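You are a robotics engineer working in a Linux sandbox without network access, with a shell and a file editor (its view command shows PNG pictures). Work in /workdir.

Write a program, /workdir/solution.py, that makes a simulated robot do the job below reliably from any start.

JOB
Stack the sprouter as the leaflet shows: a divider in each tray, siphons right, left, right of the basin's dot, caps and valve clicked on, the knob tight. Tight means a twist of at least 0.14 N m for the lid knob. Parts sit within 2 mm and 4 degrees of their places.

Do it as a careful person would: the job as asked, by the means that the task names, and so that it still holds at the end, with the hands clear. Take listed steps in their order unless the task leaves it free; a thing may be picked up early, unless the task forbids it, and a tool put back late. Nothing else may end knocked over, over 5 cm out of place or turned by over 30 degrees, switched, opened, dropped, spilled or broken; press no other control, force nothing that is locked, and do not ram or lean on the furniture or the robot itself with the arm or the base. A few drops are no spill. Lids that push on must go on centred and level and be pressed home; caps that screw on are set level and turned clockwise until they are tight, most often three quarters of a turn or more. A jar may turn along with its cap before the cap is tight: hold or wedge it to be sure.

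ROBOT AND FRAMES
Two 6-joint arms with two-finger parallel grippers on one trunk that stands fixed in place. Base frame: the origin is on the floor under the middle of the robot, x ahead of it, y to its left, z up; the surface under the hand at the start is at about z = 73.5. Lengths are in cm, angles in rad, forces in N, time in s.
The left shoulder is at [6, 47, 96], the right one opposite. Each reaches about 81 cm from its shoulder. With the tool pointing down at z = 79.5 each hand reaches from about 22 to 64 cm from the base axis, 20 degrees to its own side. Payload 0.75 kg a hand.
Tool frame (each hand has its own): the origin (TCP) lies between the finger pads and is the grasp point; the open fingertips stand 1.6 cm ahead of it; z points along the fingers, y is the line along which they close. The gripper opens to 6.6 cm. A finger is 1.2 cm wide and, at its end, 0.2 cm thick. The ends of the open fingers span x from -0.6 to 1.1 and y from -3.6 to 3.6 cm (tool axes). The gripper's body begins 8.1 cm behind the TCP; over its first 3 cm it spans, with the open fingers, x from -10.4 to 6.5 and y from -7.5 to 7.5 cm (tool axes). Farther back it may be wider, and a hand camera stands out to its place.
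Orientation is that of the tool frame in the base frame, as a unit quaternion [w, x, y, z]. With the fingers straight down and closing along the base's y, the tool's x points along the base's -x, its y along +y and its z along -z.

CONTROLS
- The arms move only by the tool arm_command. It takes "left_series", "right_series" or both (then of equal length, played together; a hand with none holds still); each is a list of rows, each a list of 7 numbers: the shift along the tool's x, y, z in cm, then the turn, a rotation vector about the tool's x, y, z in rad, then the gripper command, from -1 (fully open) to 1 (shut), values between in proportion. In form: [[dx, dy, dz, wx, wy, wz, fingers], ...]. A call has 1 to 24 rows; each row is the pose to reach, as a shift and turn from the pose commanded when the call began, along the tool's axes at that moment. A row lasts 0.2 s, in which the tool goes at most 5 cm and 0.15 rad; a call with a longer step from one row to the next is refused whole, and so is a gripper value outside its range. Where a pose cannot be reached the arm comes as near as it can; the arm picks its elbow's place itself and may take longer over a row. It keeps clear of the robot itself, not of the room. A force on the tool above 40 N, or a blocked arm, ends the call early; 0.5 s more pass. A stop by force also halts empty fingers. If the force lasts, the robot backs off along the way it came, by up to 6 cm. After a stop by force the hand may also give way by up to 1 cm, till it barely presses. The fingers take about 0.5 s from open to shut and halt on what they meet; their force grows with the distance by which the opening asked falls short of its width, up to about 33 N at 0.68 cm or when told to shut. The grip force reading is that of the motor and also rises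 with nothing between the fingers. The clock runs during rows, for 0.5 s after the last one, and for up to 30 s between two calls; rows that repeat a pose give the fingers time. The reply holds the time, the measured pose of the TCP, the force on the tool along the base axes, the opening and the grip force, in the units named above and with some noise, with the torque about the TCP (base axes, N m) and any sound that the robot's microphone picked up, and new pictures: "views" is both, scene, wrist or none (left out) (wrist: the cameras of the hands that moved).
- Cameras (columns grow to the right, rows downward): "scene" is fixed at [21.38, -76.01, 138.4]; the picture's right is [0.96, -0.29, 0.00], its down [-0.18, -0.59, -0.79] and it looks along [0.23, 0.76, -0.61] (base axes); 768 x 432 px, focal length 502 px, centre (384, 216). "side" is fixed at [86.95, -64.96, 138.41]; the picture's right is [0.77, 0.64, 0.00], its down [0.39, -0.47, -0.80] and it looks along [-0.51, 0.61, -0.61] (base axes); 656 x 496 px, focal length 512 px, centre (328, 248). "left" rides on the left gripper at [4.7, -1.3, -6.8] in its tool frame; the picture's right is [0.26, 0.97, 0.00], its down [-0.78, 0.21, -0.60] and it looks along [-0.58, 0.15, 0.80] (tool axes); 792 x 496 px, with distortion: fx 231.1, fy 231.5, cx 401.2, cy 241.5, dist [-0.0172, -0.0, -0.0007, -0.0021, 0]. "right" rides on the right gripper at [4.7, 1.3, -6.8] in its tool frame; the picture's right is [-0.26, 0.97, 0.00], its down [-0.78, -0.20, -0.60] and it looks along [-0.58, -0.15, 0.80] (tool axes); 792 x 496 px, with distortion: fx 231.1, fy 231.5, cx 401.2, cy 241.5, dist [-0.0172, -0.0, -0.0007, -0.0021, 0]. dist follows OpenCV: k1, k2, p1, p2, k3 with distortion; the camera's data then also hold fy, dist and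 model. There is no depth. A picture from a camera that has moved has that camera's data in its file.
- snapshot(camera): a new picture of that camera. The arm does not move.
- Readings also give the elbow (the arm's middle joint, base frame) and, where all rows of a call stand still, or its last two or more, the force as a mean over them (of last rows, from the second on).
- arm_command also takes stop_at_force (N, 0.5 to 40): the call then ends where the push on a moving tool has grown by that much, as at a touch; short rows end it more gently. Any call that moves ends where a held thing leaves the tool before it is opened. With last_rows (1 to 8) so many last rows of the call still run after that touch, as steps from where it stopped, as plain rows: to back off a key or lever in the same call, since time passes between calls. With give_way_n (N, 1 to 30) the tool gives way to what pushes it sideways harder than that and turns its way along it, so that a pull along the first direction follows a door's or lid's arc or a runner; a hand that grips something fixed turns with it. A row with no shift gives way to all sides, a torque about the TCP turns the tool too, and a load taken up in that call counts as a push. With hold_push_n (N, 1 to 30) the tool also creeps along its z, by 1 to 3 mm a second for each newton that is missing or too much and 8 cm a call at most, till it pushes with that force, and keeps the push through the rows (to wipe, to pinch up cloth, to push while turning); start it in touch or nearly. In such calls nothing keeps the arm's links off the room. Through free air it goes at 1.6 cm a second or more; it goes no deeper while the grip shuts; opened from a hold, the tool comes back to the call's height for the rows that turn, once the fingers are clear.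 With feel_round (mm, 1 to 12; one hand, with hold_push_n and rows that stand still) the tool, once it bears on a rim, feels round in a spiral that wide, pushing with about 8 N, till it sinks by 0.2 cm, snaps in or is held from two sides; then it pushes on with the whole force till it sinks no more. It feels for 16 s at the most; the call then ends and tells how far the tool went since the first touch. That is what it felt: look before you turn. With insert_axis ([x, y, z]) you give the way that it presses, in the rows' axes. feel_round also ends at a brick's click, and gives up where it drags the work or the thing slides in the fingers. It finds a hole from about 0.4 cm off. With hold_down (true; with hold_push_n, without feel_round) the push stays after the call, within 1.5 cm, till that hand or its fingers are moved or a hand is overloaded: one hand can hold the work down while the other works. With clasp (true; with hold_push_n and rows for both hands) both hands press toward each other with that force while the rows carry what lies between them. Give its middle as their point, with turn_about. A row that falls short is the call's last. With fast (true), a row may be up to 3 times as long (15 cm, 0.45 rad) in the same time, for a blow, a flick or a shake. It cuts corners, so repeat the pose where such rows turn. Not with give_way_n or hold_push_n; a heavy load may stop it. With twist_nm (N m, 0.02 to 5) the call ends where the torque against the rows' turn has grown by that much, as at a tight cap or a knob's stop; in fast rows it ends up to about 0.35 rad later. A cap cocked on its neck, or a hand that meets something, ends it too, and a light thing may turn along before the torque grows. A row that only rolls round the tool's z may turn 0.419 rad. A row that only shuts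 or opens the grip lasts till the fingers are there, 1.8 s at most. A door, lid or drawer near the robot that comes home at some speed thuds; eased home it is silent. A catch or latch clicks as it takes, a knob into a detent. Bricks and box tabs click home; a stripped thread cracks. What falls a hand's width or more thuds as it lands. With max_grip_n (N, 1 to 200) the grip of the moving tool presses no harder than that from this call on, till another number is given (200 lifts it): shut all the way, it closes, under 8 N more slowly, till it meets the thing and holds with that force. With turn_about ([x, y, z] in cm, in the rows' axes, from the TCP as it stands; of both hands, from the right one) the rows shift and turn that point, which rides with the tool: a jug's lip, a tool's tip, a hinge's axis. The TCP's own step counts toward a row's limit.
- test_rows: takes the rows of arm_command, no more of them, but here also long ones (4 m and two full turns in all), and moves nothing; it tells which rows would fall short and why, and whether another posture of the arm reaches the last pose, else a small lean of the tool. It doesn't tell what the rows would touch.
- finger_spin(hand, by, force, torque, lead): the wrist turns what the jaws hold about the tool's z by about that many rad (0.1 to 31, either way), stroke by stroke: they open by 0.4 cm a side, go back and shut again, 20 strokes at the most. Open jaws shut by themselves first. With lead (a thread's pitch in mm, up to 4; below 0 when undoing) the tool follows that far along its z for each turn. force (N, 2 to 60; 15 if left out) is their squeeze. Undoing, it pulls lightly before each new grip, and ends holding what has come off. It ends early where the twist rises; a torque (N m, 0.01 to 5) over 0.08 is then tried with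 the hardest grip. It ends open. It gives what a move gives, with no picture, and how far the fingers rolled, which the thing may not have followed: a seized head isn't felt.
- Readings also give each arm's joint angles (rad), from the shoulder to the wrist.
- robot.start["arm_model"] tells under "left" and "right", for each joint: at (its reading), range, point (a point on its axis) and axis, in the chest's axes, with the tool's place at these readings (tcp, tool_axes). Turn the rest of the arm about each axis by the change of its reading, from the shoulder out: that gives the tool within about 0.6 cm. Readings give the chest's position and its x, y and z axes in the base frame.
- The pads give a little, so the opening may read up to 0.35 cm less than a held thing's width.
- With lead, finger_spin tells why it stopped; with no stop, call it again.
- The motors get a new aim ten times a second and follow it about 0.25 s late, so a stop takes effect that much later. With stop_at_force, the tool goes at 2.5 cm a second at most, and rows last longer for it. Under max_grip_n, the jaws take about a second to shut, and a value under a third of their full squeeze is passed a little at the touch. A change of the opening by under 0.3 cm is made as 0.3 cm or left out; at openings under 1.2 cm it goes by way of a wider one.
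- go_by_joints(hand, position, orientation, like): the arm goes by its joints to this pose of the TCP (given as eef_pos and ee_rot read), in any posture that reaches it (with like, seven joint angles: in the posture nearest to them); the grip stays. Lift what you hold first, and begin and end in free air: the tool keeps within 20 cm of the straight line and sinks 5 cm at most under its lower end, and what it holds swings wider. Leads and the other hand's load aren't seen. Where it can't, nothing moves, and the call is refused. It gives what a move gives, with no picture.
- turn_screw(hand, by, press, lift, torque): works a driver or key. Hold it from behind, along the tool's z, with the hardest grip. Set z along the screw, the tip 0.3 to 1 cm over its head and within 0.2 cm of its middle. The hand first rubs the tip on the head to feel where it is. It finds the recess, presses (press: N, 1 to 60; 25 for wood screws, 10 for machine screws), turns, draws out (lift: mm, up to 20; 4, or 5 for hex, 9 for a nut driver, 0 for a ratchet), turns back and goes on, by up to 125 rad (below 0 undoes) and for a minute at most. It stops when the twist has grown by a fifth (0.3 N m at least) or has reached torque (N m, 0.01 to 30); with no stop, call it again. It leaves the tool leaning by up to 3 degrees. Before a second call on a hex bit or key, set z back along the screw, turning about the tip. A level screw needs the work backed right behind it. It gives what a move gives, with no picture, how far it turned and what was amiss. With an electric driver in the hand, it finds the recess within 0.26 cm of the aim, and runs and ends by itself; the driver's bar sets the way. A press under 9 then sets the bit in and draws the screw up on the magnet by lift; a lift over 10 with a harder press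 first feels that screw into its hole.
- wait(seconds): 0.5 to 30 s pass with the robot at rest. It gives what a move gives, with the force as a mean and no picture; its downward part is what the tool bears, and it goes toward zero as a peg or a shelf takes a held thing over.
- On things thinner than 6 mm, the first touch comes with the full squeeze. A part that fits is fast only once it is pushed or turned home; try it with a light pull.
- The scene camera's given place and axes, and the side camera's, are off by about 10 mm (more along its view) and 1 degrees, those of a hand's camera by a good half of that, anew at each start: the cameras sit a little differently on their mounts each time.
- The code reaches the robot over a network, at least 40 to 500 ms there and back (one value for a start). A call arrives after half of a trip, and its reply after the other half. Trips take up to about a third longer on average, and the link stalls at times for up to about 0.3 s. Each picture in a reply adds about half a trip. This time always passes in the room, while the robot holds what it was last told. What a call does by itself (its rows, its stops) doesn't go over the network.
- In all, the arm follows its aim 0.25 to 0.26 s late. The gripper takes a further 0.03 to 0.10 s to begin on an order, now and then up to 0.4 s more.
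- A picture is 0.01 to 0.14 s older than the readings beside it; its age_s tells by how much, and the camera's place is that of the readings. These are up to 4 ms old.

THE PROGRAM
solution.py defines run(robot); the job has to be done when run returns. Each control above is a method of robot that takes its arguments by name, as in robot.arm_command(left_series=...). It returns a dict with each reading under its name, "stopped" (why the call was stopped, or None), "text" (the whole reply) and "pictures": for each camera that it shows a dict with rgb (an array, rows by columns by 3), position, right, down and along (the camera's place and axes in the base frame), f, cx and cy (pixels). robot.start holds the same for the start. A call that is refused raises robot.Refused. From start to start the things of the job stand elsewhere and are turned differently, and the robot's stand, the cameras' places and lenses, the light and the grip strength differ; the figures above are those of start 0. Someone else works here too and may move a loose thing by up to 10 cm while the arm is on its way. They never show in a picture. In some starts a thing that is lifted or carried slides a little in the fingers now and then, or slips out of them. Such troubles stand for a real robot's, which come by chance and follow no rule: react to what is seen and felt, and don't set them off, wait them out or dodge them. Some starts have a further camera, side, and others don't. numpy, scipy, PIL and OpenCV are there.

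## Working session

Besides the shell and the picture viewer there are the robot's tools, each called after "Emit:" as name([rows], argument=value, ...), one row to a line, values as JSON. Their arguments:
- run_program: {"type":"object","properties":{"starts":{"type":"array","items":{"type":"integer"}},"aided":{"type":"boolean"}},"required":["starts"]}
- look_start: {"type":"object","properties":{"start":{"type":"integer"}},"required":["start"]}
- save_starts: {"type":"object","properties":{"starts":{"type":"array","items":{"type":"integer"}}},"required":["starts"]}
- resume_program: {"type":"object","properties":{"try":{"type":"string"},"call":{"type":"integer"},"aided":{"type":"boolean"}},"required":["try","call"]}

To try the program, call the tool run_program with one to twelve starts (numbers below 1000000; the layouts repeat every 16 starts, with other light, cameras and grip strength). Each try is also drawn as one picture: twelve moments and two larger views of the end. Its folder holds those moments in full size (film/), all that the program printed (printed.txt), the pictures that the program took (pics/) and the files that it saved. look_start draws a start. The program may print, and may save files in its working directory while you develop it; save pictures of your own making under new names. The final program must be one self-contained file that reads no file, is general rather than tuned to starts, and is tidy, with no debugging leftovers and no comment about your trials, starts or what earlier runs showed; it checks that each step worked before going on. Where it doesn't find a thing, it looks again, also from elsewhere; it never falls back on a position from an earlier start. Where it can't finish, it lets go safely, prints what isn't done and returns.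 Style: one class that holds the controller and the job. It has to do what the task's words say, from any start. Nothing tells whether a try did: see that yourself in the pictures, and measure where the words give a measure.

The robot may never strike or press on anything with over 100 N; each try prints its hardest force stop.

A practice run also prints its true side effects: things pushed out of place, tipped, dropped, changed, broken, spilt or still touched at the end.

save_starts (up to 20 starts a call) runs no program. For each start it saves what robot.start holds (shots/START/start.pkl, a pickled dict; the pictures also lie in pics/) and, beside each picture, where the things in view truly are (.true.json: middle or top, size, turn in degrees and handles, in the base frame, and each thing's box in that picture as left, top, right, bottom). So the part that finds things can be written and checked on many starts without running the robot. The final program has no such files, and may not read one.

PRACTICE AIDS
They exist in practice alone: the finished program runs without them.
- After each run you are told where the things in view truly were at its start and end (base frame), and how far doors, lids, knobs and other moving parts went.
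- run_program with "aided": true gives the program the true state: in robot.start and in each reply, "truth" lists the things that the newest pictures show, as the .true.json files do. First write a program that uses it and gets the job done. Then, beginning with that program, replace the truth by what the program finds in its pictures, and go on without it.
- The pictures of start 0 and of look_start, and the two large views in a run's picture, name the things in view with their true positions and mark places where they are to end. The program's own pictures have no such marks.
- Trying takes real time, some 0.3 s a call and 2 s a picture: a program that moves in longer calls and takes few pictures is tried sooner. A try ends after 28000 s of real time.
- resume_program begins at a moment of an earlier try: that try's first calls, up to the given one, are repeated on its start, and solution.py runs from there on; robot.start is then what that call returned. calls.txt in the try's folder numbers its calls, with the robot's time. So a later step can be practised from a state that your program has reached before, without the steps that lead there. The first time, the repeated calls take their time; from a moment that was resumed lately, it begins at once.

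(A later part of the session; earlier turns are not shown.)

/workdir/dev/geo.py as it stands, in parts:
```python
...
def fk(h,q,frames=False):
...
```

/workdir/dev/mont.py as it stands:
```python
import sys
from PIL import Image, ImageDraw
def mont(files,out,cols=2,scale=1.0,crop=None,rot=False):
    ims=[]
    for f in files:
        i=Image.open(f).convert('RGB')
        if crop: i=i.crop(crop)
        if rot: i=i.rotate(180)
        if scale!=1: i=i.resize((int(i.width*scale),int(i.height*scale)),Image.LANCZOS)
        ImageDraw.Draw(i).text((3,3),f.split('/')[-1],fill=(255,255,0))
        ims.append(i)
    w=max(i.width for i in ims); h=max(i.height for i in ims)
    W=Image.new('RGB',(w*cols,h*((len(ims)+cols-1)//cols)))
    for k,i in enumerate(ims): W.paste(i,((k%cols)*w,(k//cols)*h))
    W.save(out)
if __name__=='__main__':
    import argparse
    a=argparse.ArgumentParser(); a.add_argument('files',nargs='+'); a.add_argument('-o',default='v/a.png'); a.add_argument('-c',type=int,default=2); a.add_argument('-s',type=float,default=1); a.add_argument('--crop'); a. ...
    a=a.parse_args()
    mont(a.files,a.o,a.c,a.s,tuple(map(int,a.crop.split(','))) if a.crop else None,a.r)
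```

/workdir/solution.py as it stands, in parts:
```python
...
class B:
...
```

View /workdir/v/a.png

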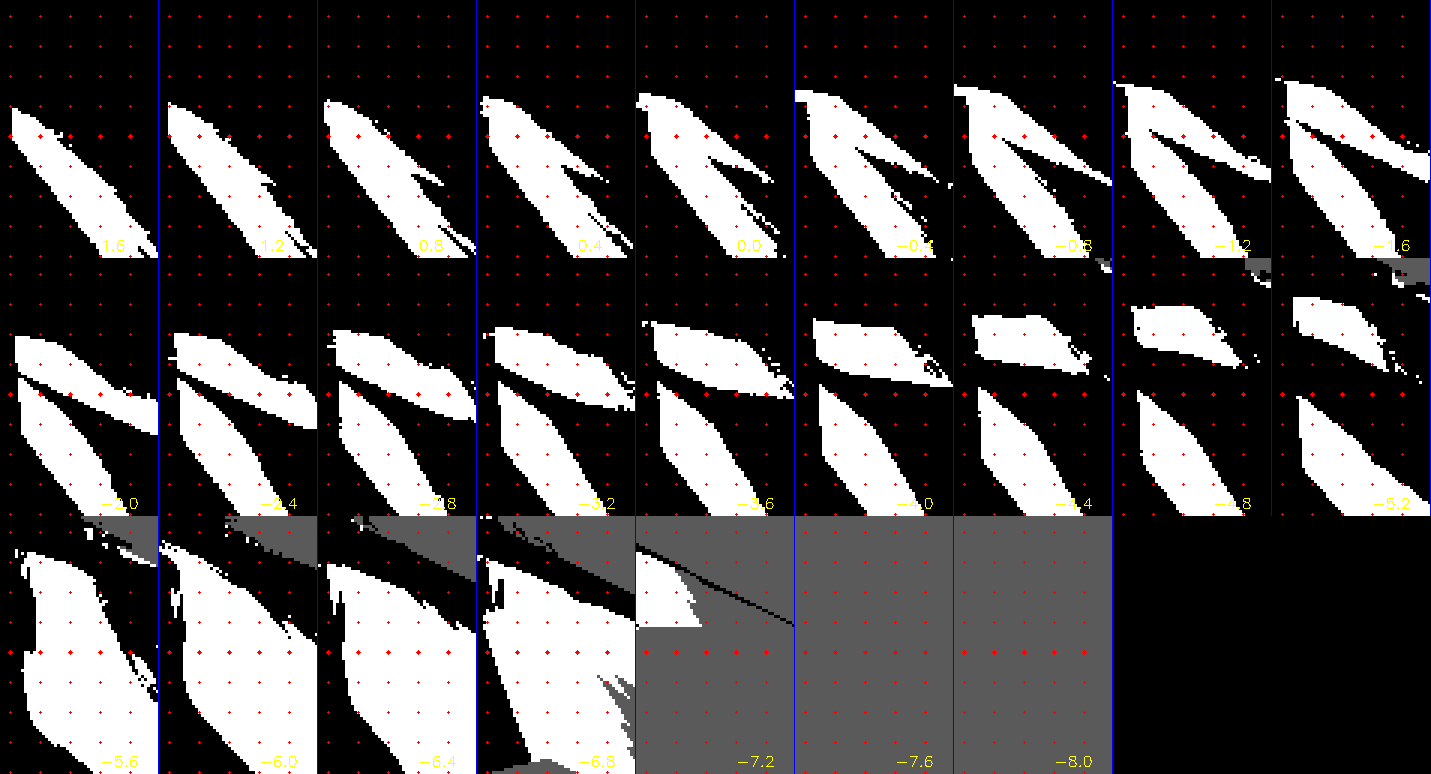

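```bash
cd /workdir
mkdir -p src exp; cat > src/a_head.py <<'E'
"""Stacks the tiered sprouter with two arms, guided by the hand cameras."""
from types import SimpleNamespace as Record

import cv2
import numpy as np
from scipy.spatial.transform import Rotation

DEG = np.pi / 180
HANDS = ('left', 'right')
SIDE = {'left': 1, 'right': -1}
UP = np.array([0., 0., 1.])
inv = np.linalg.inv
norm = np.linalg.norm


def rot(vector):
    return cv2.Rodrigues(np.array(vector, float))[0]


def turn_of(matrix):
    return Rotation.from_matrix(matrix[:3, :3]).as_rotvec()


def frame(place=(0, 0, 0), axes=None):
    pose = np.eye(4)
    pose[:3, 3] = place
    if axes is not None:
        pose[:3, :3] = axes
    return pose


def spun(angle, axis=2):
    """The pose that is turned about one of the axes."""
    c, s = np.cos(angle), np.sin(angle)
    a, b = (axis + 1) % 3, (axis + 2) % 3
    pose = np.eye(4)
    pose[a, a], pose[a, b], pose[b, a], pose[b, b] = c, -s, s, c
    return pose


def pose_of(step):
    return frame(step[:3], rot(step[3:]))


def step_of(pose):
    return np.r_[pose[:3, 3], turn_of(pose)]


def carried(pose, points):
    return np.asarray(points) @ pose[:3, :3].T + pose[:3, 3]


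def raised(pose, height):
    return frame((0, 0, height)) @ pose


def unit(vectors):
    return vectors / np.maximum(norm(vectors, axis=-1, keepdims=True), 1e-9)


def heading(vector):
    return np.arctan2(vector[1], vector[0])


def tilt_of(pose):
    return np.arccos(np.clip(pose[2, 2], -1, 1))


# The arm: joint axes, link offsets (cm), joint ranges and what weighs on the links (link, cm, kg).
SHOULDER = {hand: np.array([6., 47. * SIDE[hand], 96.]) for hand in HANDS}
AXES = (2, 1, 1, 2, 1, 2)
LINKS = ((0, 0, 0), (0, 0, 0), (5.955, 0, 30), (0, 0, 20), (0, 0, 10), (0, 0, 19.98))
RANGES = np.array([[-3.05, 3.05], [-1.81, 1.22], [.03, 3.1], [-3.05, 3.05], [-1.83, 2.19], [-3.05, 3.05]])
MASSES = ((1, (2, 0, 20), .8), (2, (0, 0, 10), .32), (3, (0, 0, 5), .41), (4, (0, 0, 4), .11),
          (5, (-1.5, 0, -11.5), .6))
DOWN = np.diag([-1., 1., -1., 1.])


def link_poses(hand, joints):
    """The poses of the six links; the last one is the tool's."""
    pose, poses = frame(SHOULDER[hand]), []
    for angle, axis, offset in zip(joints, AXES, LINKS):
        link = spun(angle, axis)
        link[:3, 3] = offset
        pose = pose @ link
        poses.append(pose)
    return poses


def tool_pose(hand, joints):
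    return link_poses(hand, joints)[-1]


def joints_for(hand, pose):
    """The joint angles with the elbow up, or None where the pose is too far."""
    wrist = pose[:3, 3] - LINKS[5][2] * pose[:3, 2] - SHOULDER[hand]
    upper, offset = np.hypot(LINKS[2][0], LINKS[2][2]), np.arctan2(LINKS[2][0], LINKS[2][2])
    fore = LINKS[3][2] + LINKS[4][2]
    cosine = (wrist @ wrist - upper ** 2 - fore ** 2) / (2 * upper * fore)
    if abs(cosine) > 1:
        return None
    bend = np.arccos(cosine)
    waist, elbow = heading(wrist), bend + offset
    shoulder = (np.arctan2(norm(wrist[:2]), wrist[2]) - offset
                - np.arctan2(fore * np.sin(bend), upper + fore * np.cos(bend)))
    rest = (spun(waist) @ spun(shoulder + elbow, 1))[:3, :3].T @ pose[:3, :3]
    return np.array([waist, shoulder, elbow, np.arctan2(rest[1, 2], rest[0, 2]),
                     np.arccos(np.clip(rest[2, 2], -1, 1)), np.arctan2(rest[2, 1], -rest[2, 0])])


def jacobian(hand, joints, point):
    """How a point of the tool (base frame) moves with each joint: 3 x 6, cm per rad."""
    return np.array([np.cross(link[:3, axis], point - link[:3, 3])
                     for link, axis in zip(link_poses(hand, joints), AXES)]).T


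def weight_torques(hand, joints):
    links, torques = link_poses(hand, joints), np.zeros(6)
    axes = np.array([link[:3, axis] for link, axis in zip(links, AXES)])
    origins = np.array([link[:3, 3] for link in links])
    for index, centre, mass in MASSES:
        arms = carried(links[index], centre) - origins
        torques[:index + 1] += .0981 * mass * (axes[:, 1] * arms[:, 0] - axes[:, 0] * arms[:, 1])[:index + 1]
    return torques


def leaning(place, yaw=0., lean=0., towards=0.):
    """A tool pose that points down, turned by yaw, with the fingers leaning out towards a heading."""
    return frame(place) @ spun(towards) @ spun(-lean, 1) @ spun(yaw - towards) @ DOWN
E
cat > exp/e1.py <<'E'
import pickle
class X:
    def __init__(s,r):
        s.r=r; s.cmd={}; s.g={h:-1. for h in HANDS}; s.views=[]; s.moves=[]; s.note(r.start)
    def note(s,o):
        s.o=o; s.read={}; s.q={}
        for h in HANDS:
            w,x,y,z=o[h+'_ee_rot']; s.read[h]=frame(o[h+'_eef_pos'],Rotation.from_quat([x,y,z,w]).as_matrix()); s.q[h]=joints_for(h,s.read[h])
    def jump(s,h,M):
        x,y,z,w=Rotation.from_matrix(M[:3,:3]).as_quat()
        s.note(s.r.go_by_joints(hand=h,position=M[:3,3].tolist(),orientation=[w,x,y,z])); s.cmd[h]=M
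    def go(s,h,M,pace=4.5,look=False,**k):
        a=joints_for(h,s.cmd[h]); b=joints_for(h,M); q0=s.q[h]
        for n in range(1,200):
            t=np.arange(1,n+1)/n; t=1-(1-t)**1.5
            P=[s.cmd[h]]+[tool_pose(h,a+(b-a)*u) for u in t]
            d=np.array([step_of(inv(p)@q) for p,q in zip(P,P[1:])])
            if norm(d[:,:3],axis=1).max()<pace and norm(d[:,3:],axis=1).max()<.145: break
        P=P[1:]+[M]
        while P:
            now,P=P[:24],P[24:]
            s.note(s.r.arm_command(**{h+'_series':[[*step_of(inv(s.cmd[h])@p).tolist(),s.g[h]] for p in now]},**({'views':'wrist'} if look and not P else {}),**k)); s.cmd[h]=now[-1]
        s.moves.append((h,q0,b,s.q[h]))
        if s.o['stopped']: print('STOP',s.o['stopped'])
        if look: s.views.append((look,h,s.read[h],s.o[h+'_grip_width']))
def okq(q): return q is not None and q[2]>.45 and q[4]>.3 and np.all(q>RANGES[:,0]+.1) and np.all(q<RANGES[:,1]-.1)
def mnt(h):
    s=-SIDE[h]
    return frame([4.76,1.27*s,-6.76],Rotation.from_matrix(np.array([[-.256*s,.967,0],[-.775,-.205*s,-.597],[-.577,-.153*s,.802]]).T).as_matrix())
HANDPTS=[[0,3.6,1.6],[0,-3.6,1.6],[-10.4,2,-9],[-10.4,-2,-9],[0,7.5,-8],[0,-7.5,-8],[6.5,0,-7],[0,0,-24]]
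def run(robot):
    x=X(robot); tr=robot.start['truth']
    basin=[t for t in tr if t['name']=='sprouter basin'][0]; B=np.array(basin['centre'])
    park={h:leaning([28,45*SIDE[h],102]) for h in HANDS}
    for h in HANDS: x.jump(h,park[h])
    for h in HANDS:
        s=SIDE[h]
        for px,py,ln in ((31,42,0),(36,42,15),(43,42,28),(43,16,28),(36,16,15),(31,16,0)):
            x.go(h,leaning([px,py*s,102],-15*s*DEG,ln*DEG),look='survey')
        for cx,cy,cz,pix,j6 in ((-8,10,22,0,0),(0,14,20,0,1.6),(-14,6,18,0,-1.4),(-16,18,16,.5,-.7),(4,26,24,.6,2.6),(-10,30,30,-.6,-2.4),(-20,10,30,-.5,1.)):
            pos=B+[cx,cy*s,cz]; d=unit(B-pos); best=None
            for px in (pix,-pix,.9,-.9):
              R0=Rotation.align_vectors([d],[unit(np.array([px,-.62,1]))])[0].as_matrix()
              for a in np.arange(0,6.28,.1):
                M=frame(pos,rot(d*a)@R0)@inv(mnt(h)); q=joints_for(h,M)
                if not okq(q) or abs(q[3])>1.3: continue
                p=carried(M,HANDPTS)
                if p[:,2].min()<84 or p[:,0].max()>62: continue
                c=abs(q[5]+s*j6)+.3*(px!=pix)
                if best is None or c<best[0]: best=(c,M)
            if best: x.go(h,best[1],look='cal')
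        x.go(h,park[h])
    if abs(B[1]+7.5)<.1:
        h='right'; x.go(h,leaning([B[0],B[1]-5.9,88])); x.go(h,leaning([B[0],B[1]-5.9,78]),pace=2,look='grasp'); x.g[h]=1.
        for i in range(2): x.go(h,x.cmd[h])
        print(x.o['text'])
        x.go(h,leaning([B[0],B[1]-5.9,83]),pace=1.5,look='held'); x.go(h,leaning([36,B[1]-3.9,83],.6),pace=2); x.go(h,leaning([36,B[1]-3.9,77.8],.6),pace=1,look='down'); x.g[h]=-1.
        for i in range(2): x.go(h,x.cmd[h])
        x.go(h,leaning([36,B[1]-3.9,95],.6),look='after')
    pickle.dump((x.views,x.moves,tr),open('log.pkl','wb'))
E
cat src/a_head.py exp/e1.py > solution.py; python3 - <<'E'
exec(open('/workdir/src/a_head.py').read())
import sys; sys.path.insert(0,'/workdir/dev')
import geo
q=np.array([.5,.3,1.4,.3,1.2,-.8]); M=tool_pose('right',q); print(np.abs(M-geo.fk('right',np.insert(q,2,0))).max(), joints_for('right',M), weight_torques('right',q))
for s,h in ((1,'left'),(-1,'right')):
  for px,py,ln in ((31,42,0),(36,42,15),(43,42,28),(43,16,28),(36,16,15),(31,16,0),(28,45,0)):
    print(joints_for(h,leaning([px,py*s,102],-15*s*DEG,ln*DEG)))
print(leaning([0,0,0],0,.3))
E
```

```text
7.105427357601002e-15 [ 0.5  0.3  1.4  0.3  1.2 -0.8] [ 0.     6.245  3.575 -0.202  0.178  0.004]
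[-0.197 -0.333  2.049  0.     1.426  0.064]
[-0.199 -0.336  2.073  0.056  1.147  0.047]
[-0.179 -0.233  2.036  0.111  0.859  0.031]
[-0.843  0.202  1.521  0.402  1.112 -0.705]
[-0.895  0.135  1.557  0.212  1.29  -0.676]
[-0.892  0.136  1.533  0.     1.473 -0.63 ]
[-0.091 -0.45   2.142  0.     1.45   0.171]
[ 0.197 -0.333  2.049  0.     1.426 -0.064]
[ 0.199 -0.336  2.073 -0.056  1.147 -0.047]
[ 0.179 -0.233  2.036 -0.111  0.859 -0.031]
[ 0.843  0.202  1.521 -0.402  1.112  0.705]
[ 0.895  0.135  1.557 -0.212  1.29   0.676]
[0.892 0.136 1.533 0.    1.473 0.63 ]
[ 0.091 -0.45   2.142  0.     1.45  -0.171]
[[-0.955  0.     0.296  0.   ]
 [ 0.     1.     0.     0.   ]
 [-0.296  0.    -0.955  0.   ]
 [ 0.     0.     0.     1.   ]]
```

Emit:
run_program(starts=[0,1,2,3,5,6,8,11], aided=true)

```text
start 0: the program ran to its end; ended at 144 s after 44 calls; force stops 0; side effects: none; picture: runs/007_start0/film.png
truly, at the start (base frame, cm): sprouter basin middle [49.9, 3.4, 75.5], turned -93.0 degrees; seed tray middle [35.9, 29.8, 76.3], turned -94.0 degrees; tray divider middle [51.9, -33.9, 75.6], turned -94.0 degrees; seed tray middle [35.9, 51.3, 76.2], turned 57.0 degrees; tray divider middle [51.7, -37.3, 75.6], turned -94.0 degrees; seed tray middle [50.8, 28.7, 76.3], turned -94.0 degrees; tray divider middle [51.4, -40.8, 75.6], turned -94.0 degrees; water tank middle [52.0, 43.2, 76.8], turned -94.0 degrees; sprouter lid middle [34.9, 0.1, 75.1], turned 86.0 degrees; siphon cap middle [39.6, -21.3, 75.3], turned 9.0 degrees; siphon cap middle [41.6, -24.6, 75.5], turned -94.0 degrees; siphon cap middle [41.2, -29.6, 75.5], turned -94.0 degrees; drip valve middle [29.5, -20.7, 74.5], turned 15.0 degrees; lid knob middle [35.3, -27.6, 75.9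], turned 51.0 degrees; sprouter parts board middle [45.7, -29.9, 74.4], turned -94.0 degrees; sprouter parts board middle [43.9, 36.5, 74.0], turned -94.0 degrees
truly, at the end (base frame, cm): sprouter basin middle [49.9, 3.4, 75.5], turned -93.0 degrees; seed tray middle [35.9, 29.8, 76.3], turned -94.0 degrees; tray divider middle [51.9, -33.9, 75.6], turned -94.0 degrees; seed tray middle [35.9, 51.3, 76.2], turned 57.0 degrees; tray divider middle [51.7, -37.3, 75.6], turned -94.0 degrees; seed tray middle [50.8, 28.7, 76.3], turned -94.0 degrees; tray divider middle [51.4, -40.8, 75.6], turned -94.0 degrees; water tank middle [52.0, 43.2, 76.8], turned -94.0 degrees; sprouter lid middle [34.9, 0.1, 75.1], turned 86.0 degrees; siphon cap middle [39.6, -21.3, 75.3], turned 9.0 degrees; siphon cap middle [41.6, -24.6, 75.5], turned -94.0 degrees; siphon cap middle [41.2, -29.6, 75.5], turned -94.0 degrees; drip valve middle [29.5, -20.7, 74.5], turned 15.0 degrees; lid knob middle [35.3, -27.6, 75.9], turned 51.0 degrees; sprouter parts board middle [43.9, 36.5, 74.0], turned -94.0 degrees; sprouter parts board middle [45.7, -29.9, 74.4], turned -94.0 degrees

start 1: the program ran to its end; ended at 144 s after 42 calls; force stops 0; side effects: none; picture: runs/007_start1/film.png
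truly, at the start (base frame, cm): sprouter basin middle [49.1, 14.9, 75.5], turned -78.0 degrees; seed tray middle [40.3, 35.4, 76.3], turned -86.0 degrees; tray divider middle [50.6, -20.5, 75.6], turned -92.0 degrees; seed tray middle [38.4, 51.4, 76.3], turned 87.0 degrees; tray divider middle [50.5, -24.0, 75.6], turned -92.0 degrees; seed tray middle [55.2, 36.5, 76.3], turned -86.0 degrees; tray divider middle [50.4, -27.5, 75.6], turned -92.0 degrees; water tank middle [56.2, 58.8, 76.6], turned 123.0 degrees; sprouter lid middle [49.7, -9.7, 76.1], turned -72.0 degrees; siphon cap middle [40.0, -6.7, 75.5], turned -92.0 degrees; siphon cap middle [39.8, -11.7, 75.5], turned -92.0 degrees; siphon cap middle [39.7, -16.7, 75.5], turned -92.0 degrees; drip valve middle [32.1, -11.7, 75.5], turned 146.0 degrees; lid knob middle [34.2, -17.0, 75.9], turned -3.0 degrees; sprouter parts board middle [44.2, -16.9, 74.4], turned -92.0 degrees; sprouter parts board middle [47.2, 43.2, 74.0], turned -86.0 degrees
truly, at the end (base frame, cm): sprouter basin middle [49.1, 14.9, 75.5], turned -78.0 degrees; seed tray middle [40.3, 35.4, 76.3], turned -86.0 degrees; tray divider middle [50.6, -20.5, 75.6], turned -92.0 degrees; seed tray middle [38.4, 51.4, 76.3], turned 87.0 degrees; tray divider middle [50.5, -24.0, 75.6], turned -92.0 degrees; seed tray middle [55.2, 36.5, 76.3], turned -86.0 degrees; tray divider middle [50.4, -27.5, 75.6], turned -92.0 degrees; water tank middle [56.2, 58.8, 76.6], turned 123.0 degrees; sprouter lid middle [49.7, -9.7, 76.1], turned -72.0 degrees; siphon cap middle [40.0, -6.7, 75.5], turned -92.0 degrees; siphon cap middle [39.8, -11.7, 75.5], turned -92.0 degrees; siphon cap middle [39.7, -16.7, 75.5], turned -92.0 degrees; drip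 valve middle [32.1, -11.7, 75.5], turned 146.0 degrees; lid knob middle [34.2, -17.0, 75.9], turned -3.0 degrees; sprouter parts board middle [47.2, 43.2, 74.0], turned -86.0 degrees; sprouter parts board middle [44.2, -16.9, 74.4], turned -92.0 degrees

start 2: the program ran to its end; ended at 144 s after 46 calls; force stops 0; side effects: none; picture: runs/007_start2/film.png
truly, at the start (base frame, cm): sprouter basin middle [51.8, -0.3, 75.5], turned -100.0 degrees; seed tray middle [42.7, 23.2, 76.3], turned -87.0 degrees; tray divider middle [56.1, -36.4, 75.6], turned -91.0 degrees; seed tray middle [38.4, 45.7, 76.1], turned 48.0 degrees; tray divider middle [56.0, -39.9, 75.6], turned -91.0 degrees; seed tray middle [57.6, 24.1, 76.3], turned -87.0 degrees; tray divider middle [56.0, -43.4, 75.6], turned -91.0 degrees; water tank middle [56.8, 38.7, 76.8], turned -87.0 degrees; sprouter lid middle [56.1, -16.0, 75.8], turned 179.0 degrees; siphon cap middle [45.2, -22.8, 75.5], turned -91.0 degrees; siphon cap middle [45.2, -27.8, 75.5], turned -91.0 degrees; siphon cap middle [45.1, -32.8, 75.5], turned -91.0 degrees; drip valve middle [31.1, -29.3, 74.5], turned -159.0 degrees; lid knob middle [35.3, -39.8, 75.9], turned 40.0 degrees; sprouter parts board middle [49.6, -32.8, 74.4], turned -91.0 degrees; sprouter parts board middle [49.7, 30.9, 74.0], turned -87.0 degrees
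truly, at the end (base frame, cm): sprouter basin middle [51.8, -0.3, 75.5], turned -100.0 degrees; seed tray middle [42.7, 23.2, 76.3], turned -87.0 degrees; tray divider middle [56.1, -36.4, 75.6], turned -91.0 degrees; seed tray middle [38.4, 45.7, 76.1], turned 48.0 degrees; tray divider middle [56.0, -39.9, 75.6], turned -91.0 degrees; seed tray middle [57.6, 24.1, 76.3], turned -87.0 degrees; tray divider middle [56.0, -43.4, 75.6], turned -91.0 degrees; water tank middle [56.8, 38.7, 76.8], turned -87.0 degrees; sprouter lid middle [56.1, -16.0, 75.8], turned 179.0 degrees; siphon cap middle [45.2, -22.8, 75.5], turned -91.0 degrees; siphon cap middle [45.2, -27.8, 75.5], turned -91.0 degrees; siphon cap middle [45.1, -32.8, 75.5], turned -91.0 degrees; drip valve middle [31.1, -29.3, 74.5], turned -159.0 degrees; lid knob middle [35.3, -39.8, 75.9], turned 40.0 degrees; sprouter parts board middle [49.6, -32.8, 74.4], turned -91.0 degrees; sprouter parts board middle [49.7, 30.9, 74.0], turned -87.0 degrees

start 3: the program ran to its end; ended at 145 s after 45 calls; force stops 0; side effects: none; picture: runs/007_start3/film.png
truly, at the start (base frame, cm): sprouter basin middle [48.7, -5.6, 75.5], turned -106.0 degrees; seed tray middle [41.6, 18.9, 76.3], turned -81.0 degrees; tray divider middle [53.4, -36.9, 75.6], turned -85.0 degrees; seed tray middle [38.8, 34.7, 76.3], turned 93.0 degrees; tray divider middle [53.7, -40.4, 75.6], turned -85.0 degrees; seed tray middle [56.4, 21.3, 76.3], turned -81.0 degrees; tray divider middle [54.0, -43.9, 75.6], turned -85.0 degrees; water tank middle [54.6, 43.5, 76.6], turned -113.0 degrees; sprouter lid middle [57.9, -28.3, 76.1], turned -83.0 degrees; siphon cap middle [41.2, -24.4, 75.5],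 turned -85.0 degrees; siphon cap middle [41.7, -29.4, 75.5], turned -85.0 degrees; siphon cap middle [39.5, -33.9, 75.3], turned -139.0 degrees; drip valve middle [31.2, -29.8, 75.5], turned -154.0 degrees; lid knob middle [35.9, -42.5, 75.9], turned -66.0 degrees; sprouter parts board middle [46.6, -34.0, 74.4], turned -85.0 degrees; sprouter parts board middle [47.8, 27.3, 74.0], turned -81.0 degrees
truly, at the end (base frame, cm): sprouter basin middle [48.7, -5.6, 75.5], turned -106.0 degrees; seed tray middle [41.6, 18.9, 76.3], turned -81.0 degrees; tray divider middle [53.4, -36.9, 75.6], turned -85.0 degrees; seed tray middle [38.8, 34.7, 76.3], turned 93.0 degrees; tray divider middle [53.7, -40.4, 75.6], turned -85.0 degrees; seed tray middle [56.4, 21.3, 76.3], turned -81.0 degrees; tray divider middle [54.0, -43.9, 75.6], turned -85.0 degrees; water tank middle [54.6, 43.5, 76.6], turned -113.0 degrees; sprouter lid middle [57.9, -28.3, 76.1], turned -83.0 degrees; siphon cap middle [41.2, -24.4, 75.5], turned -85.0 degrees; siphon cap middle [41.7, -29.4, 75.5], turned -85.0 degrees; siphon cap middle [39.5, -33.9, 75.3], turned -139.0 degrees; drip valve middle [31.2, -29.8, 75.5], turned -154.0 degrees; lid knob middle [35.9, -42.5, 75.9], turned -66.0 degrees; sprouter parts board middle [46.6, -34.0, 74.4], turned -85.0 degrees; sprouter parts board middle [47.8, 27.3, 74.0], turned -81.0 degrees

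start 5: the program ran to its end; ended at 166 s after 55 calls; force stops 0; side effects: none; picture: runs/007_start5/film.png
truly, at the start (base frame, cm): sprouter basin middle [47.7, -7.5, 75.5], turned -89.0 degrees; seed tray middle [36.9, 19.9, 76.3], turned -94.0 degrees; tray divider middle [52.6, -40.0, 75.6], turned -87.0 degrees; seed tray middle [36.5, 42.9, 76.1], turned -17.0 degrees; tray divider middle [52.8, -43.5, 75.6], turned -87.0 degrees; seed tray middle [51.9, 18.8, 76.3], turned -94.0 degrees; tray divider middle [53.0, -47.0, 75.6], turned -87.0 degrees; water tank middle [56.8, 38.6, 76.8], turned -77.0 degrees; sprouter lid middle [51.9, -23.4, 76.1], turned -148.0 degrees; siphon cap middle [37.0, -26.2, 75.3], turned -145.0 degrees; siphon cap middle [40.1, -30.9, 75.3], turned 11.0 degrees; siphon cap middle [41.5, -37.0, 75.5], turned -87.0 degrees; drip valve middle [35.1, -29.8, 75.9], turned -87.0 degrees; lid knob middle [34.0, -43.8, 75.9], turned 47.0 degrees; sprouter parts board middle [46.0, -36.8, 74.4], turned -87.0 degrees; sprouter parts board middle [45.0, 26.6, 74.0], turned -94.0 degrees
truly, at the end (base frame, cm): sprouter basin middle [32.9, -6.5, 75.5], turned -57.0 degrees; seed tray middle [36.9, 19.9, 76.3], turned -94.0 degrees; tray divider middle [52.6, -40.0, 75.6], turned -87.0 degrees; seed tray middle [36.5, 42.9, 76.1], turned -17.0 degrees; tray divider middle [52.8, -43.5, 75.6], turned -87.0 degrees; seed tray middle [51.9, 18.8, 76.3], turned -94.0 degrees; tray divider middle [53.0, -47.0, 75.6], turned -87.0 degrees; water tank middle [56.8, 38.6, 76.8], turned -77.0 degrees; sprouter lid middle [51.9, -23.4, 76.1], turned -148.0 degrees; siphon cap middle [37.0, -26.2, 75.3], turned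 -145.0 degrees; siphon cap middle [40.1, -30.9, 75.3], turned 11.0 degrees; siphon cap middle [41.5, -37.0, 75.5], turned -87.0 degrees; drip valve middle [35.1, -29.8, 75.9], turned -87.0 degrees; lid knob middle [34.0, -43.8, 75.9], turned 47.0 degrees; sprouter parts board middle [46.0, -36.8, 74.4], turned -87.0 degrees; sprouter parts board middle [45.0, 26.6, 74.0], turned -94.0 degrees
clock: 153.8
left_eef_pos: [28.01, 45.02, 101.67]
left_ee_rot: [-0.005, -0.001, 1.0, 0.001]
left_force: [-0.6, 0.3, -0.4]
left_mean force: [0.11, -0.1, -0.09]
left_moment: [0.0, 0.01, 0.02]
left_grip_width: 6.6
left_grasp_force: 0.0
left_joint angles: [0.091, -0.44, 0.0, 2.147, -0.002, 1.447, 0.093]
left_elbow: [-1.4, 47.69, 125.7]
right_eef_pos: [47.48, -13.59, 77.53]
right_ee_rot: [-0.004, -0.006, 1.0, -0.004]
right_force: [-4.9, -4.0, 4.2]
right_mean force: [-4.82, -4.22, 4.34]
right_moment: [0.14, -0.29, 0.16]
right_grip_width: 0.77
right_grasp_force: 33.1
right_joint angles: [0.679, 0.864, 0.0, 1.171, -0.002, 1.121, 0.665]
right_elbow: [26.81, -30.31, 110.91]
right joints allow a turn about the tool's z of: [2.269, -3.665]
chest position: [-0.01, 0.0, 96.01]
chest axes: [[1.0, 0.0, 0.0001], [0.0, 1.0, 0.0], [-0.0001, 0.0, 1.0]]

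start 6: the program ran to its end; ended at 150 s after 46 calls; force stops 0; side effects: none; picture: runs/007_start6/film.png
truly, at the start (base frame, cm): sprouter basin middle [50.7, -0.7, 75.5], turned -105.0 degrees; seed tray middle [42.2, 22.6, 76.3], turned -91.0 degrees; tray divider middle [58.0, -38.2, 75.6], turned -90.0 degrees; seed tray middle [41.7, 39.9, 76.3], turned -55.0 degrees; tray divider middle [58.0, -41.7, 75.6], turned -90.0 degrees; seed tray middle [57.2, 22.4, 76.3], turned -91.0 degrees; tray divider middle [58.0, -45.2, 75.6], turned -90.0 degrees; water tank middle [61.9, 43.6, 76.7], turned 90.0 degrees; sprouter lid middle [59.7, -22.7, 76.1], turned -137.0 degrees; siphon cap middle [47.0, -24.7, 75.5], turned -90.0 degrees; siphon cap middle [44.0, -28.5, 75.3], turned 99.0 degrees; siphon cap middle [47.0, -34.7, 75.5], turned -90.0 degrees; drip valve middle [34.4, -31.5, 74.5], turned 173.0 degrees; lid knob middle [41.5, -33.9, 75.9], turned 83.0 degrees; sprouter parts board middle [51.5, -34.7, 74.4], turned -90.0 degrees; sprouter parts board middle [49.8, 29.8, 74.0], turned -91.0 degrees
truly, at the end (base frame, cm): sprouter basin middle [50.7, -0.7, 75.5], turned -105.0 degrees; seed tray middle [42.2, 22.6, 76.3], turned -91.0 degrees; tray divider middle [58.0, -38.2, 75.6], turned -90.0 degrees; seed tray middle [41.7, 39.9, 76.3], turned -55.0 degrees; tray divider middle [58.0, -41.7, 75.6], turned -90.0 degrees; seed tray middle [57.2, 22.4, 76.3], turned -91.0 degrees; tray divider middle [58.0, -45.2, 75.6], turned -90.0 degrees; water tank middle [61.9, 43.6, 76.7], turned 90.0 degrees; sprouter lid middle [59.7, -22.7, 76.1], turned -137.0 degrees; siphon cap middle [47.0, -24.7, 75.5], turned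 -90.0 degrees; siphon cap middle [44.0, -28.5, 75.3], turned 99.0 degrees; siphon cap middle [47.0, -34.7, 75.5], turned -90.0 degrees; drip valve middle [34.4, -31.5, 74.5], turned 173.0 degrees; lid knob middle [41.5, -33.9, 75.9], turned 83.0 degrees; sprouter parts board middle [51.5, -34.7, 74.4], turned -90.0 degrees; sprouter parts board middle [49.8, 29.8, 74.0], turned -91.0 degrees

start 8: the program ran to its end; ended at 139 s after 41 calls; force stops 0; side effects: none; picture: runs/007_start8/film.png
truly, at the start (base frame, cm): sprouter basin middle [52.5, 8.9, 75.5], turned -92.0 degrees; seed tray middle [45.1, 31.4, 76.3], turned -77.0 degrees; tray divider middle [55.4, -22.4, 75.6], turned -86.0 degrees; seed tray middle [41.8, 45.6, 76.3], turned -77.0 degrees; tray divider middle [55.6, -25.8, 75.6], turned -86.0 degrees; seed tray middle [59.7, 34.9, 76.3], turned -77.0 degrees; tray divider middle [55.8, -29.3, 75.6], turned -86.0 degrees; water tank middle [58.4, 54.6, 76.8], turned 153.0 degrees; sprouter lid middle [59.4, -7.0, 76.1], turned 110.0 degrees; siphon cap middle [43.8, -6.8, 75.3], turned 5.0 degrees; siphon cap middle [43.8, -14.6, 75.5], turned -86.0 degrees; siphon cap middle [44.1, -19.6, 75.5], turned -86.0 degrees; drip valve middle [33.4, -15.8, 75.5], turned -151.0 degrees; lid knob middle [38.6, -19.4, 75.9], turned -112.0 degrees; sprouter parts board middle [50.8, 40.3, 74.0], turned -77.0 degrees; sprouter parts board middle [48.6, -19.3, 74.4], turned -86.0 degrees
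truly, at the end (base frame, cm): sprouter basin middle [52.5, 8.9, 75.5], turned -92.0 degrees; seed tray middle [45.1, 31.4, 76.3], turned -77.0 degrees; tray divider middle [55.4, -22.4, 75.6], turned -86.0 degrees; seed tray middle [41.8, 45.6, 76.3], turned -77.0 degrees; tray divider middle [55.6, -25.8, 75.6], turned -86.0 degrees; seed tray middle [59.7, 34.9, 76.3], turned -77.0 degrees; tray divider middle [55.8, -29.3, 75.6], turned -86.0 degrees; water tank middle [58.4, 54.6, 76.8], turned 153.0 degrees; sprouter lid middle [59.4, -7.0, 76.1], turned 110.0 degrees; siphon cap middle [43.8, -6.8, 75.3], turned 5.0 degrees; siphon cap middle [43.8, -14.6, 75.5], turned -86.0 degrees; siphon cap middle [44.1, -19.6, 75.5], turned -86.0 degrees; drip valve middle [33.4, -15.8, 75.5], turned -151.0 degrees; lid knob middle [38.6, -19.4, 75.9], turned -112.0 degrees; sprouter parts board middle [50.8, 40.3, 74.0], turned -77.0 degrees; sprouter parts board middle [48.6, -19.3, 74.4], turned -86.0 degrees

start 11: the program ran to its end; ended at 145 s after 42 calls; force stops 0; side effects: none; picture: runs/007_start11/film.png
truly, at the start (base frame, cm): sprouter basin middle [45.1, 12.7, 75.5], turned -108.0 degrees; seed tray middle [38.8, 34.9, 76.3], turned -98.0 degrees; tray divider middle [50.8, -17.5, 75.6], turned -95.0 degrees; seed tray middle [41.9, 52.6, 76.3], turned 69.0 degrees; tray divider middle [50.5, -21.0, 75.6], turned -95.0 degrees; seed tray middle [53.7, 32.9, 76.3], turned -98.0 degrees; tray divider middle [50.2, -24.5, 75.6], turned -95.0 degrees; water tank middle [60.2, 52.6, 76.8], turned -7.0 degrees; sprouter lid middle [55.2, -6.8, 76.1], turned -100.0 degrees; siphon cap middle [41.1, -3.0, 75.5], turned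 -95.0 degrees; siphon cap middle [40.6, -8.0, 75.5], turned -95.0 degrees; siphon cap middle [40.2, -13.0, 75.5], turned -95.0 degrees; drip valve middle [35.7, -0.6, 75.5], turned -18.0 degrees; lid knob middle [30.7, -13.0, 75.9], turned 127.0 degrees; sprouter parts board middle [44.7, -13.4, 74.4], turned -95.0 degrees; sprouter parts board middle [47.3, 41.1, 74.0], turned -98.0 degrees
truly, at the end (base frame, cm): sprouter basin middle [45.1, 12.7, 75.5], turned -108.0 degrees; seed tray middle [38.8, 34.9, 76.3], turned -98.0 degrees; tray divider middle [50.8, -17.5, 75.6], turned -95.0 degrees; seed tray middle [41.9, 52.6, 76.3], turned 69.0 degrees; tray divider middle [50.5, -21.0, 75.6], turned -95.0 degrees; seed tray middle [53.7, 32.9, 76.3], turned -98.0 degrees; tray divider middle [50.2, -24.5, 75.6], turned -95.0 degrees; water tank middle [60.2, 52.6, 76.8], turned -7.0 degrees; sprouter lid middle [55.2, -6.8, 76.1], turned -100.0 degrees; siphon cap middle [41.1, -3.0, 75.5], turned -95.0 degrees; siphon cap middle [40.6, -8.0, 75.5], turned -95.0 degrees; siphon cap middle [40.2, -13.0, 75.5], turned -95.0 degrees; drip valve middle [35.7, -0.6, 75.5], turned -18.0 degrees; lid knob middle [30.7, -13.0, 75.9], turned 127.0 degrees; sprouter parts board middle [47.3, 41.1, 74.0], turned -98.0 degrees; napkin middle [63.1, -44.4, 75.7], its own corners [[73.9, -44.6, 74.1], [64.1, -40.8, 73.5], [52.1, -41.8, 73.6], [61.0, -50.2, 73.6]], 16% lying open
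```

```bash
cd /workdir
python3 dev/mont.py $(ls runs/007_start0/pics/*_left.png | tail -n +2) $(ls runs/007_start0/pics/*_right.png | tail -n +2) -o v/a.png -c 4 -s .5 --crop 0,0,792,400
```

```text
(no output)
```

View /workdir/v/a.png

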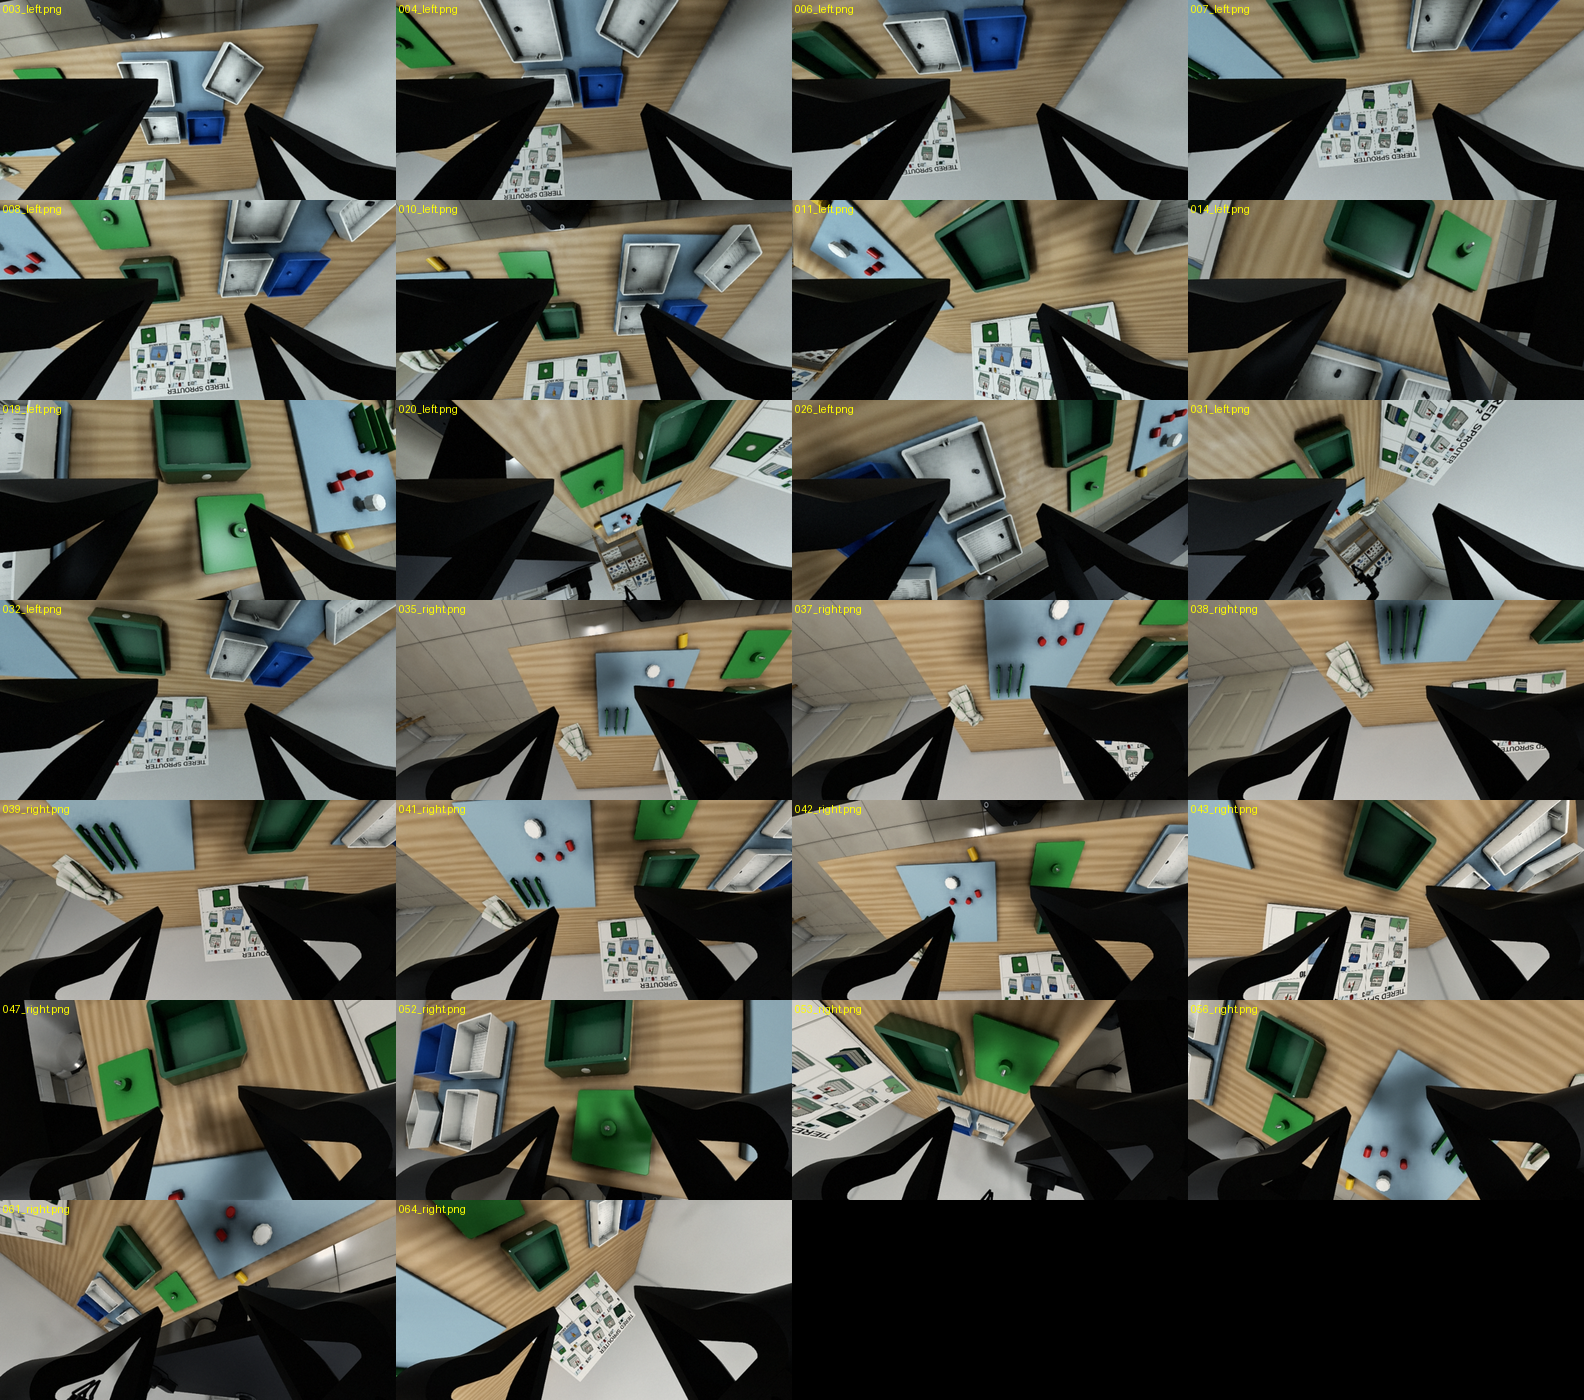

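```bash
cd /workdir; cat > dev/t9.py <<'E'
import cv2,numpy as np,glob
np.set_printoptions(precision=2,suppress=True,linewidth=170)
for s in range(16):
  for h in ('left','right'):
    im=cv2.GaussianBlur(cv2.imread(f'shots/{s}/pics/000_{h}.png')[:,:,::-1],(0,0),1).astype(float).reshape(-1,3); r,g,b=im.T
    def med(m): 
        if m.sum()<8: return '   -   '.ljust(16)
        c=np.median(im[m],0); return ('%3d %.2f %.2f'%(c[1],c[0]/c[1],c[2]/c[1])).ljust(16)
    print(s,h[0],'wood',med((r>1.12*g)&(g>1.25*b)&(g<2*b)&(g>70)),'board',med((b>1.12*r)&(b<1.25*g)&(g>80)&(g>r)),'white',med(im.min(1)>np.percentile(im.min(1),99.3)),'green',med((g>1.5*r)&(g>1.15*b)&(g>30)),'blue',med((b>1.5*g)&(b>50)),'red',med((r>2.2*g)&(r>70)),'yel',med((g>2.5*b)&(r>g)&(g>70)),'blk',np.percentile(g,15))
E
python3 dev/t9.py
```

```text
0 l wood 115 1.17 0.73    board 150 0.73 1.03    white 213 0.96 1.00    green  92 0.47 0.62    blue  46 0.46 1.87    red  37 4.00 0.92    yel 132 1.21 0.29    blk 6.0
0 r wood 142 1.20 0.72    board 168 0.84 1.08    white 220 1.01 0.97    green  99 0.38 0.46    blue  37 0.35 2.03    red  42 3.71 0.98    yel 145 1.28 0.27    blk 6.0
1 l wood 136 1.26 0.71    board 168 0.87 1.08    white 248 1.02 0.97    green  89 0.54 0.65    blue  54 0.46 2.04    red  46 3.97 0.87    yel 134 1.36 0.20    blk 8.0
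1 r wood 127 1.26 0.70    board 134 0.87 1.09    white 199 1.04 0.97    green 121 0.40 0.43    blue  47 0.62 1.77    red  40 3.95 0.90    yel 119 1.35 0.23    blk 4.0
2 l wood 158 1.28 0.68    board 133 0.91 1.03    white 242 1.05 0.96    green  65 0.52 0.55    blue  48 0.48 1.94    red  46 3.74 0.87    yel 168 1.30 0.21    blk 11.0
2 r wood 136 1.30 0.71    board 138 0.94 1.08    white 211 1.12 0.92    green  90 0.53 0.47    blue  41 0.63 1.73    red  47 3.52 0.85    yel 148 1.39 0.28    blk 8.0
3 l wood 140 1.19 0.72    board 139 0.82 1.07    white 223 1.00 0.98    green  71 0.52 0.65    blue  53 0.57 1.91    red  31 4.10 0.94    yel    -             blk 11.0
3 r wood 169 1.15 0.74    board 167 0.78 1.07    white 255 0.99 1.00    green 100 0.47 0.63    blue  76 0.58 1.62    red  35 4.17 0.97    yel 171 1.22 0.26    blk 14.0
4 l wood 129 1.16 0.74    board 136 0.64 0.91    white 228 0.97 1.01    green 103 0.46 0.64    blue  46 0.43 2.04    red  26 4.31 1.00    yel 145 1.24 0.26    blk 9.0
4 r wood 146 1.16 0.77    board 151 0.77 1.12    white 225 0.98 1.04    green  91 0.43 0.66    blue  65 0.55 1.78    red  34 3.35 1.09    yel 151 1.22 0.24    blk 8.0
5 l wood 141 1.18 0.75    board 150 0.85 1.11    white 225 1.00 1.00    green  82 0.49 0.60    blue  45 0.44 2.08    red  32 4.09 1.00    yel 173 1.16 0.25    blk 8.0
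5 r wood 171 1.18 0.76    board 162 0.85 1.09    white 245 1.02 1.00    green  92 0.55 0.72    blue    -             red  36 4.19 1.00    yel 202 1.17 0.34    blk 11.0
6 l wood 147 1.22 0.73    board 192 0.88 1.07    white 243 1.01 0.99    green  76 0.53 0.61    blue  45 0.56 2.13    red  46 3.72 0.93    yel 196 1.19 0.27    blk 9.0
6 r wood 162 1.18 0.72    board 180 0.85 1.07    white 243 1.00 0.97    green 108 0.50 0.60    blue    -             red  53 3.14 0.98    yel 182 1.19 0.29    blk 9.0
7 l wood 142 1.23 0.70    board 139 0.84 1.06    white 225 1.02 0.96    green  68 0.51 0.56    blue  51 0.49 1.95    red  27 4.78 0.85    yel 162 1.25 0.23    blk 8.0
7 r wood 142 1.25 0.68    board 136 0.88 1.04    white 216 1.05 0.94    green  73 0.48 0.52    blue    -             red  34 3.65 0.91    yel 174 1.24 0.28    blk 8.0
8 l wood 145 1.18 0.70    board 175 0.83 1.06    white 246 0.98 0.98    green  83 0.51 0.63    blue  56 0.38 2.02    red  41 3.54 0.90    yel 124 1.31 0.35    blk 10.0
8 r wood 151 1.15 0.71    board 165 0.83 1.06    white 227 0.98 0.99    green 133 0.43 0.49    blue  49 0.37 1.91    red  41 3.49 0.90    yel 168 1.15 0.28    blk 10.0
9 l wood 131 1.19 0.68    board 142 0.84 1.04    white 217 0.97 0.97    green  82 0.49 0.55    blue  58 0.53 1.77    red  39 3.77 0.85    yel  97 1.33 0.36    blk 10.0
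9 r wood 193 1.18 0.70    board 173 0.87 1.02    white 255 1.00 1.00    green 112 0.52 0.57    blue  87 0.63 1.61    red  58 3.36 0.91    yel    -             blk 14.0
10 l wood 139 1.19 0.69    board 150 0.80 1.06    white 229 0.97 0.99    green  89 0.39 0.45    blue  48 0.35 2.08    red  40 3.65 0.90    yel 171 1.21 0.23    blk 8.0
10 r wood 125 1.26 0.67    board 116 0.89 1.02    white 187 1.06 0.95    green  71 0.45 0.48    blue    -             red  26 4.35 0.85    yel 132 1.30 0.26    blk 4.0
11 l wood 112 1.30 0.66    board 118 0.89 1.03    white 190 1.04 0.94    green  65 0.52 0.55    blue  37 0.41 1.97    red  15 6.27 0.73    yel 125 1.36 0.23    blk 5.0
11 r wood 124 1.27 0.66    board 126 0.87 1.04    white 200 1.02 0.95    green  74 0.46 0.49    blue  48 0.58 1.67    red  19 4.89 0.79    yel 138 1.32 0.24    blk 5.0
12 l wood 140 1.25 0.64    board 161 0.88 1.00    white 229 1.01 0.93    green  81 0.56 0.59    blue  51 0.53 1.73    red  36 4.14 0.81    yel 102 1.41 0.35    blk 8.0
12 r wood 127 1.24 0.67    board 109 0.89 1.06    white 205 1.04 0.92    green  77 0.55 0.57    blue  48 0.61 1.56    red  34 3.88 0.82    yel 123 1.38 0.19    blk 6.0
13 l wood 142 1.23 0.70    board 149 0.85 1.07    white 219 1.01 0.97    green  76 0.50 0.54    blue  51 0.35 2.14    red  33 3.88 0.91    yel 123 1.33 0.21    blk 6.0
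13 r wood 137 1.21 0.70    board 141 0.85 1.07    white 200 1.01 0.98    green  79 0.42 0.48    blue    -             red  28 3.82 0.93    yel 113 1.34 0.27    blk 6.0
14 l wood 128 1.17 0.72    board 130 0.82 1.08    white 203 0.99 0.98    green  73 0.51 0.63    blue  52 0.37 2.19    red  25 4.32 0.92    yel 121 1.26 0.20    blk 7.0
14 r wood 154 1.14 0.75    board 152 0.80 1.09    white 236 0.98 1.01    green 102 0.43 0.57    blue    -             red  34 3.56 1.00    yel 139 1.24 0.27    blk 11.0
15 l wood 153 1.16 0.70    board 197 0.84 1.05    white 254 0.99 0.97    green  68 0.47 0.63    blue  64 0.48 1.92    red  46 3.80 0.89    yel 169 1.18 0.28    blk 12.0
15 r wood 133 1.15 0.74    board 163 0.84 1.08    white 211 0.98 1.00    green  92 0.43 0.59    blue  58 0.56 1.74    red  42 3.52 1.00    yel  97 1.22 0.35    blk 9.0
```

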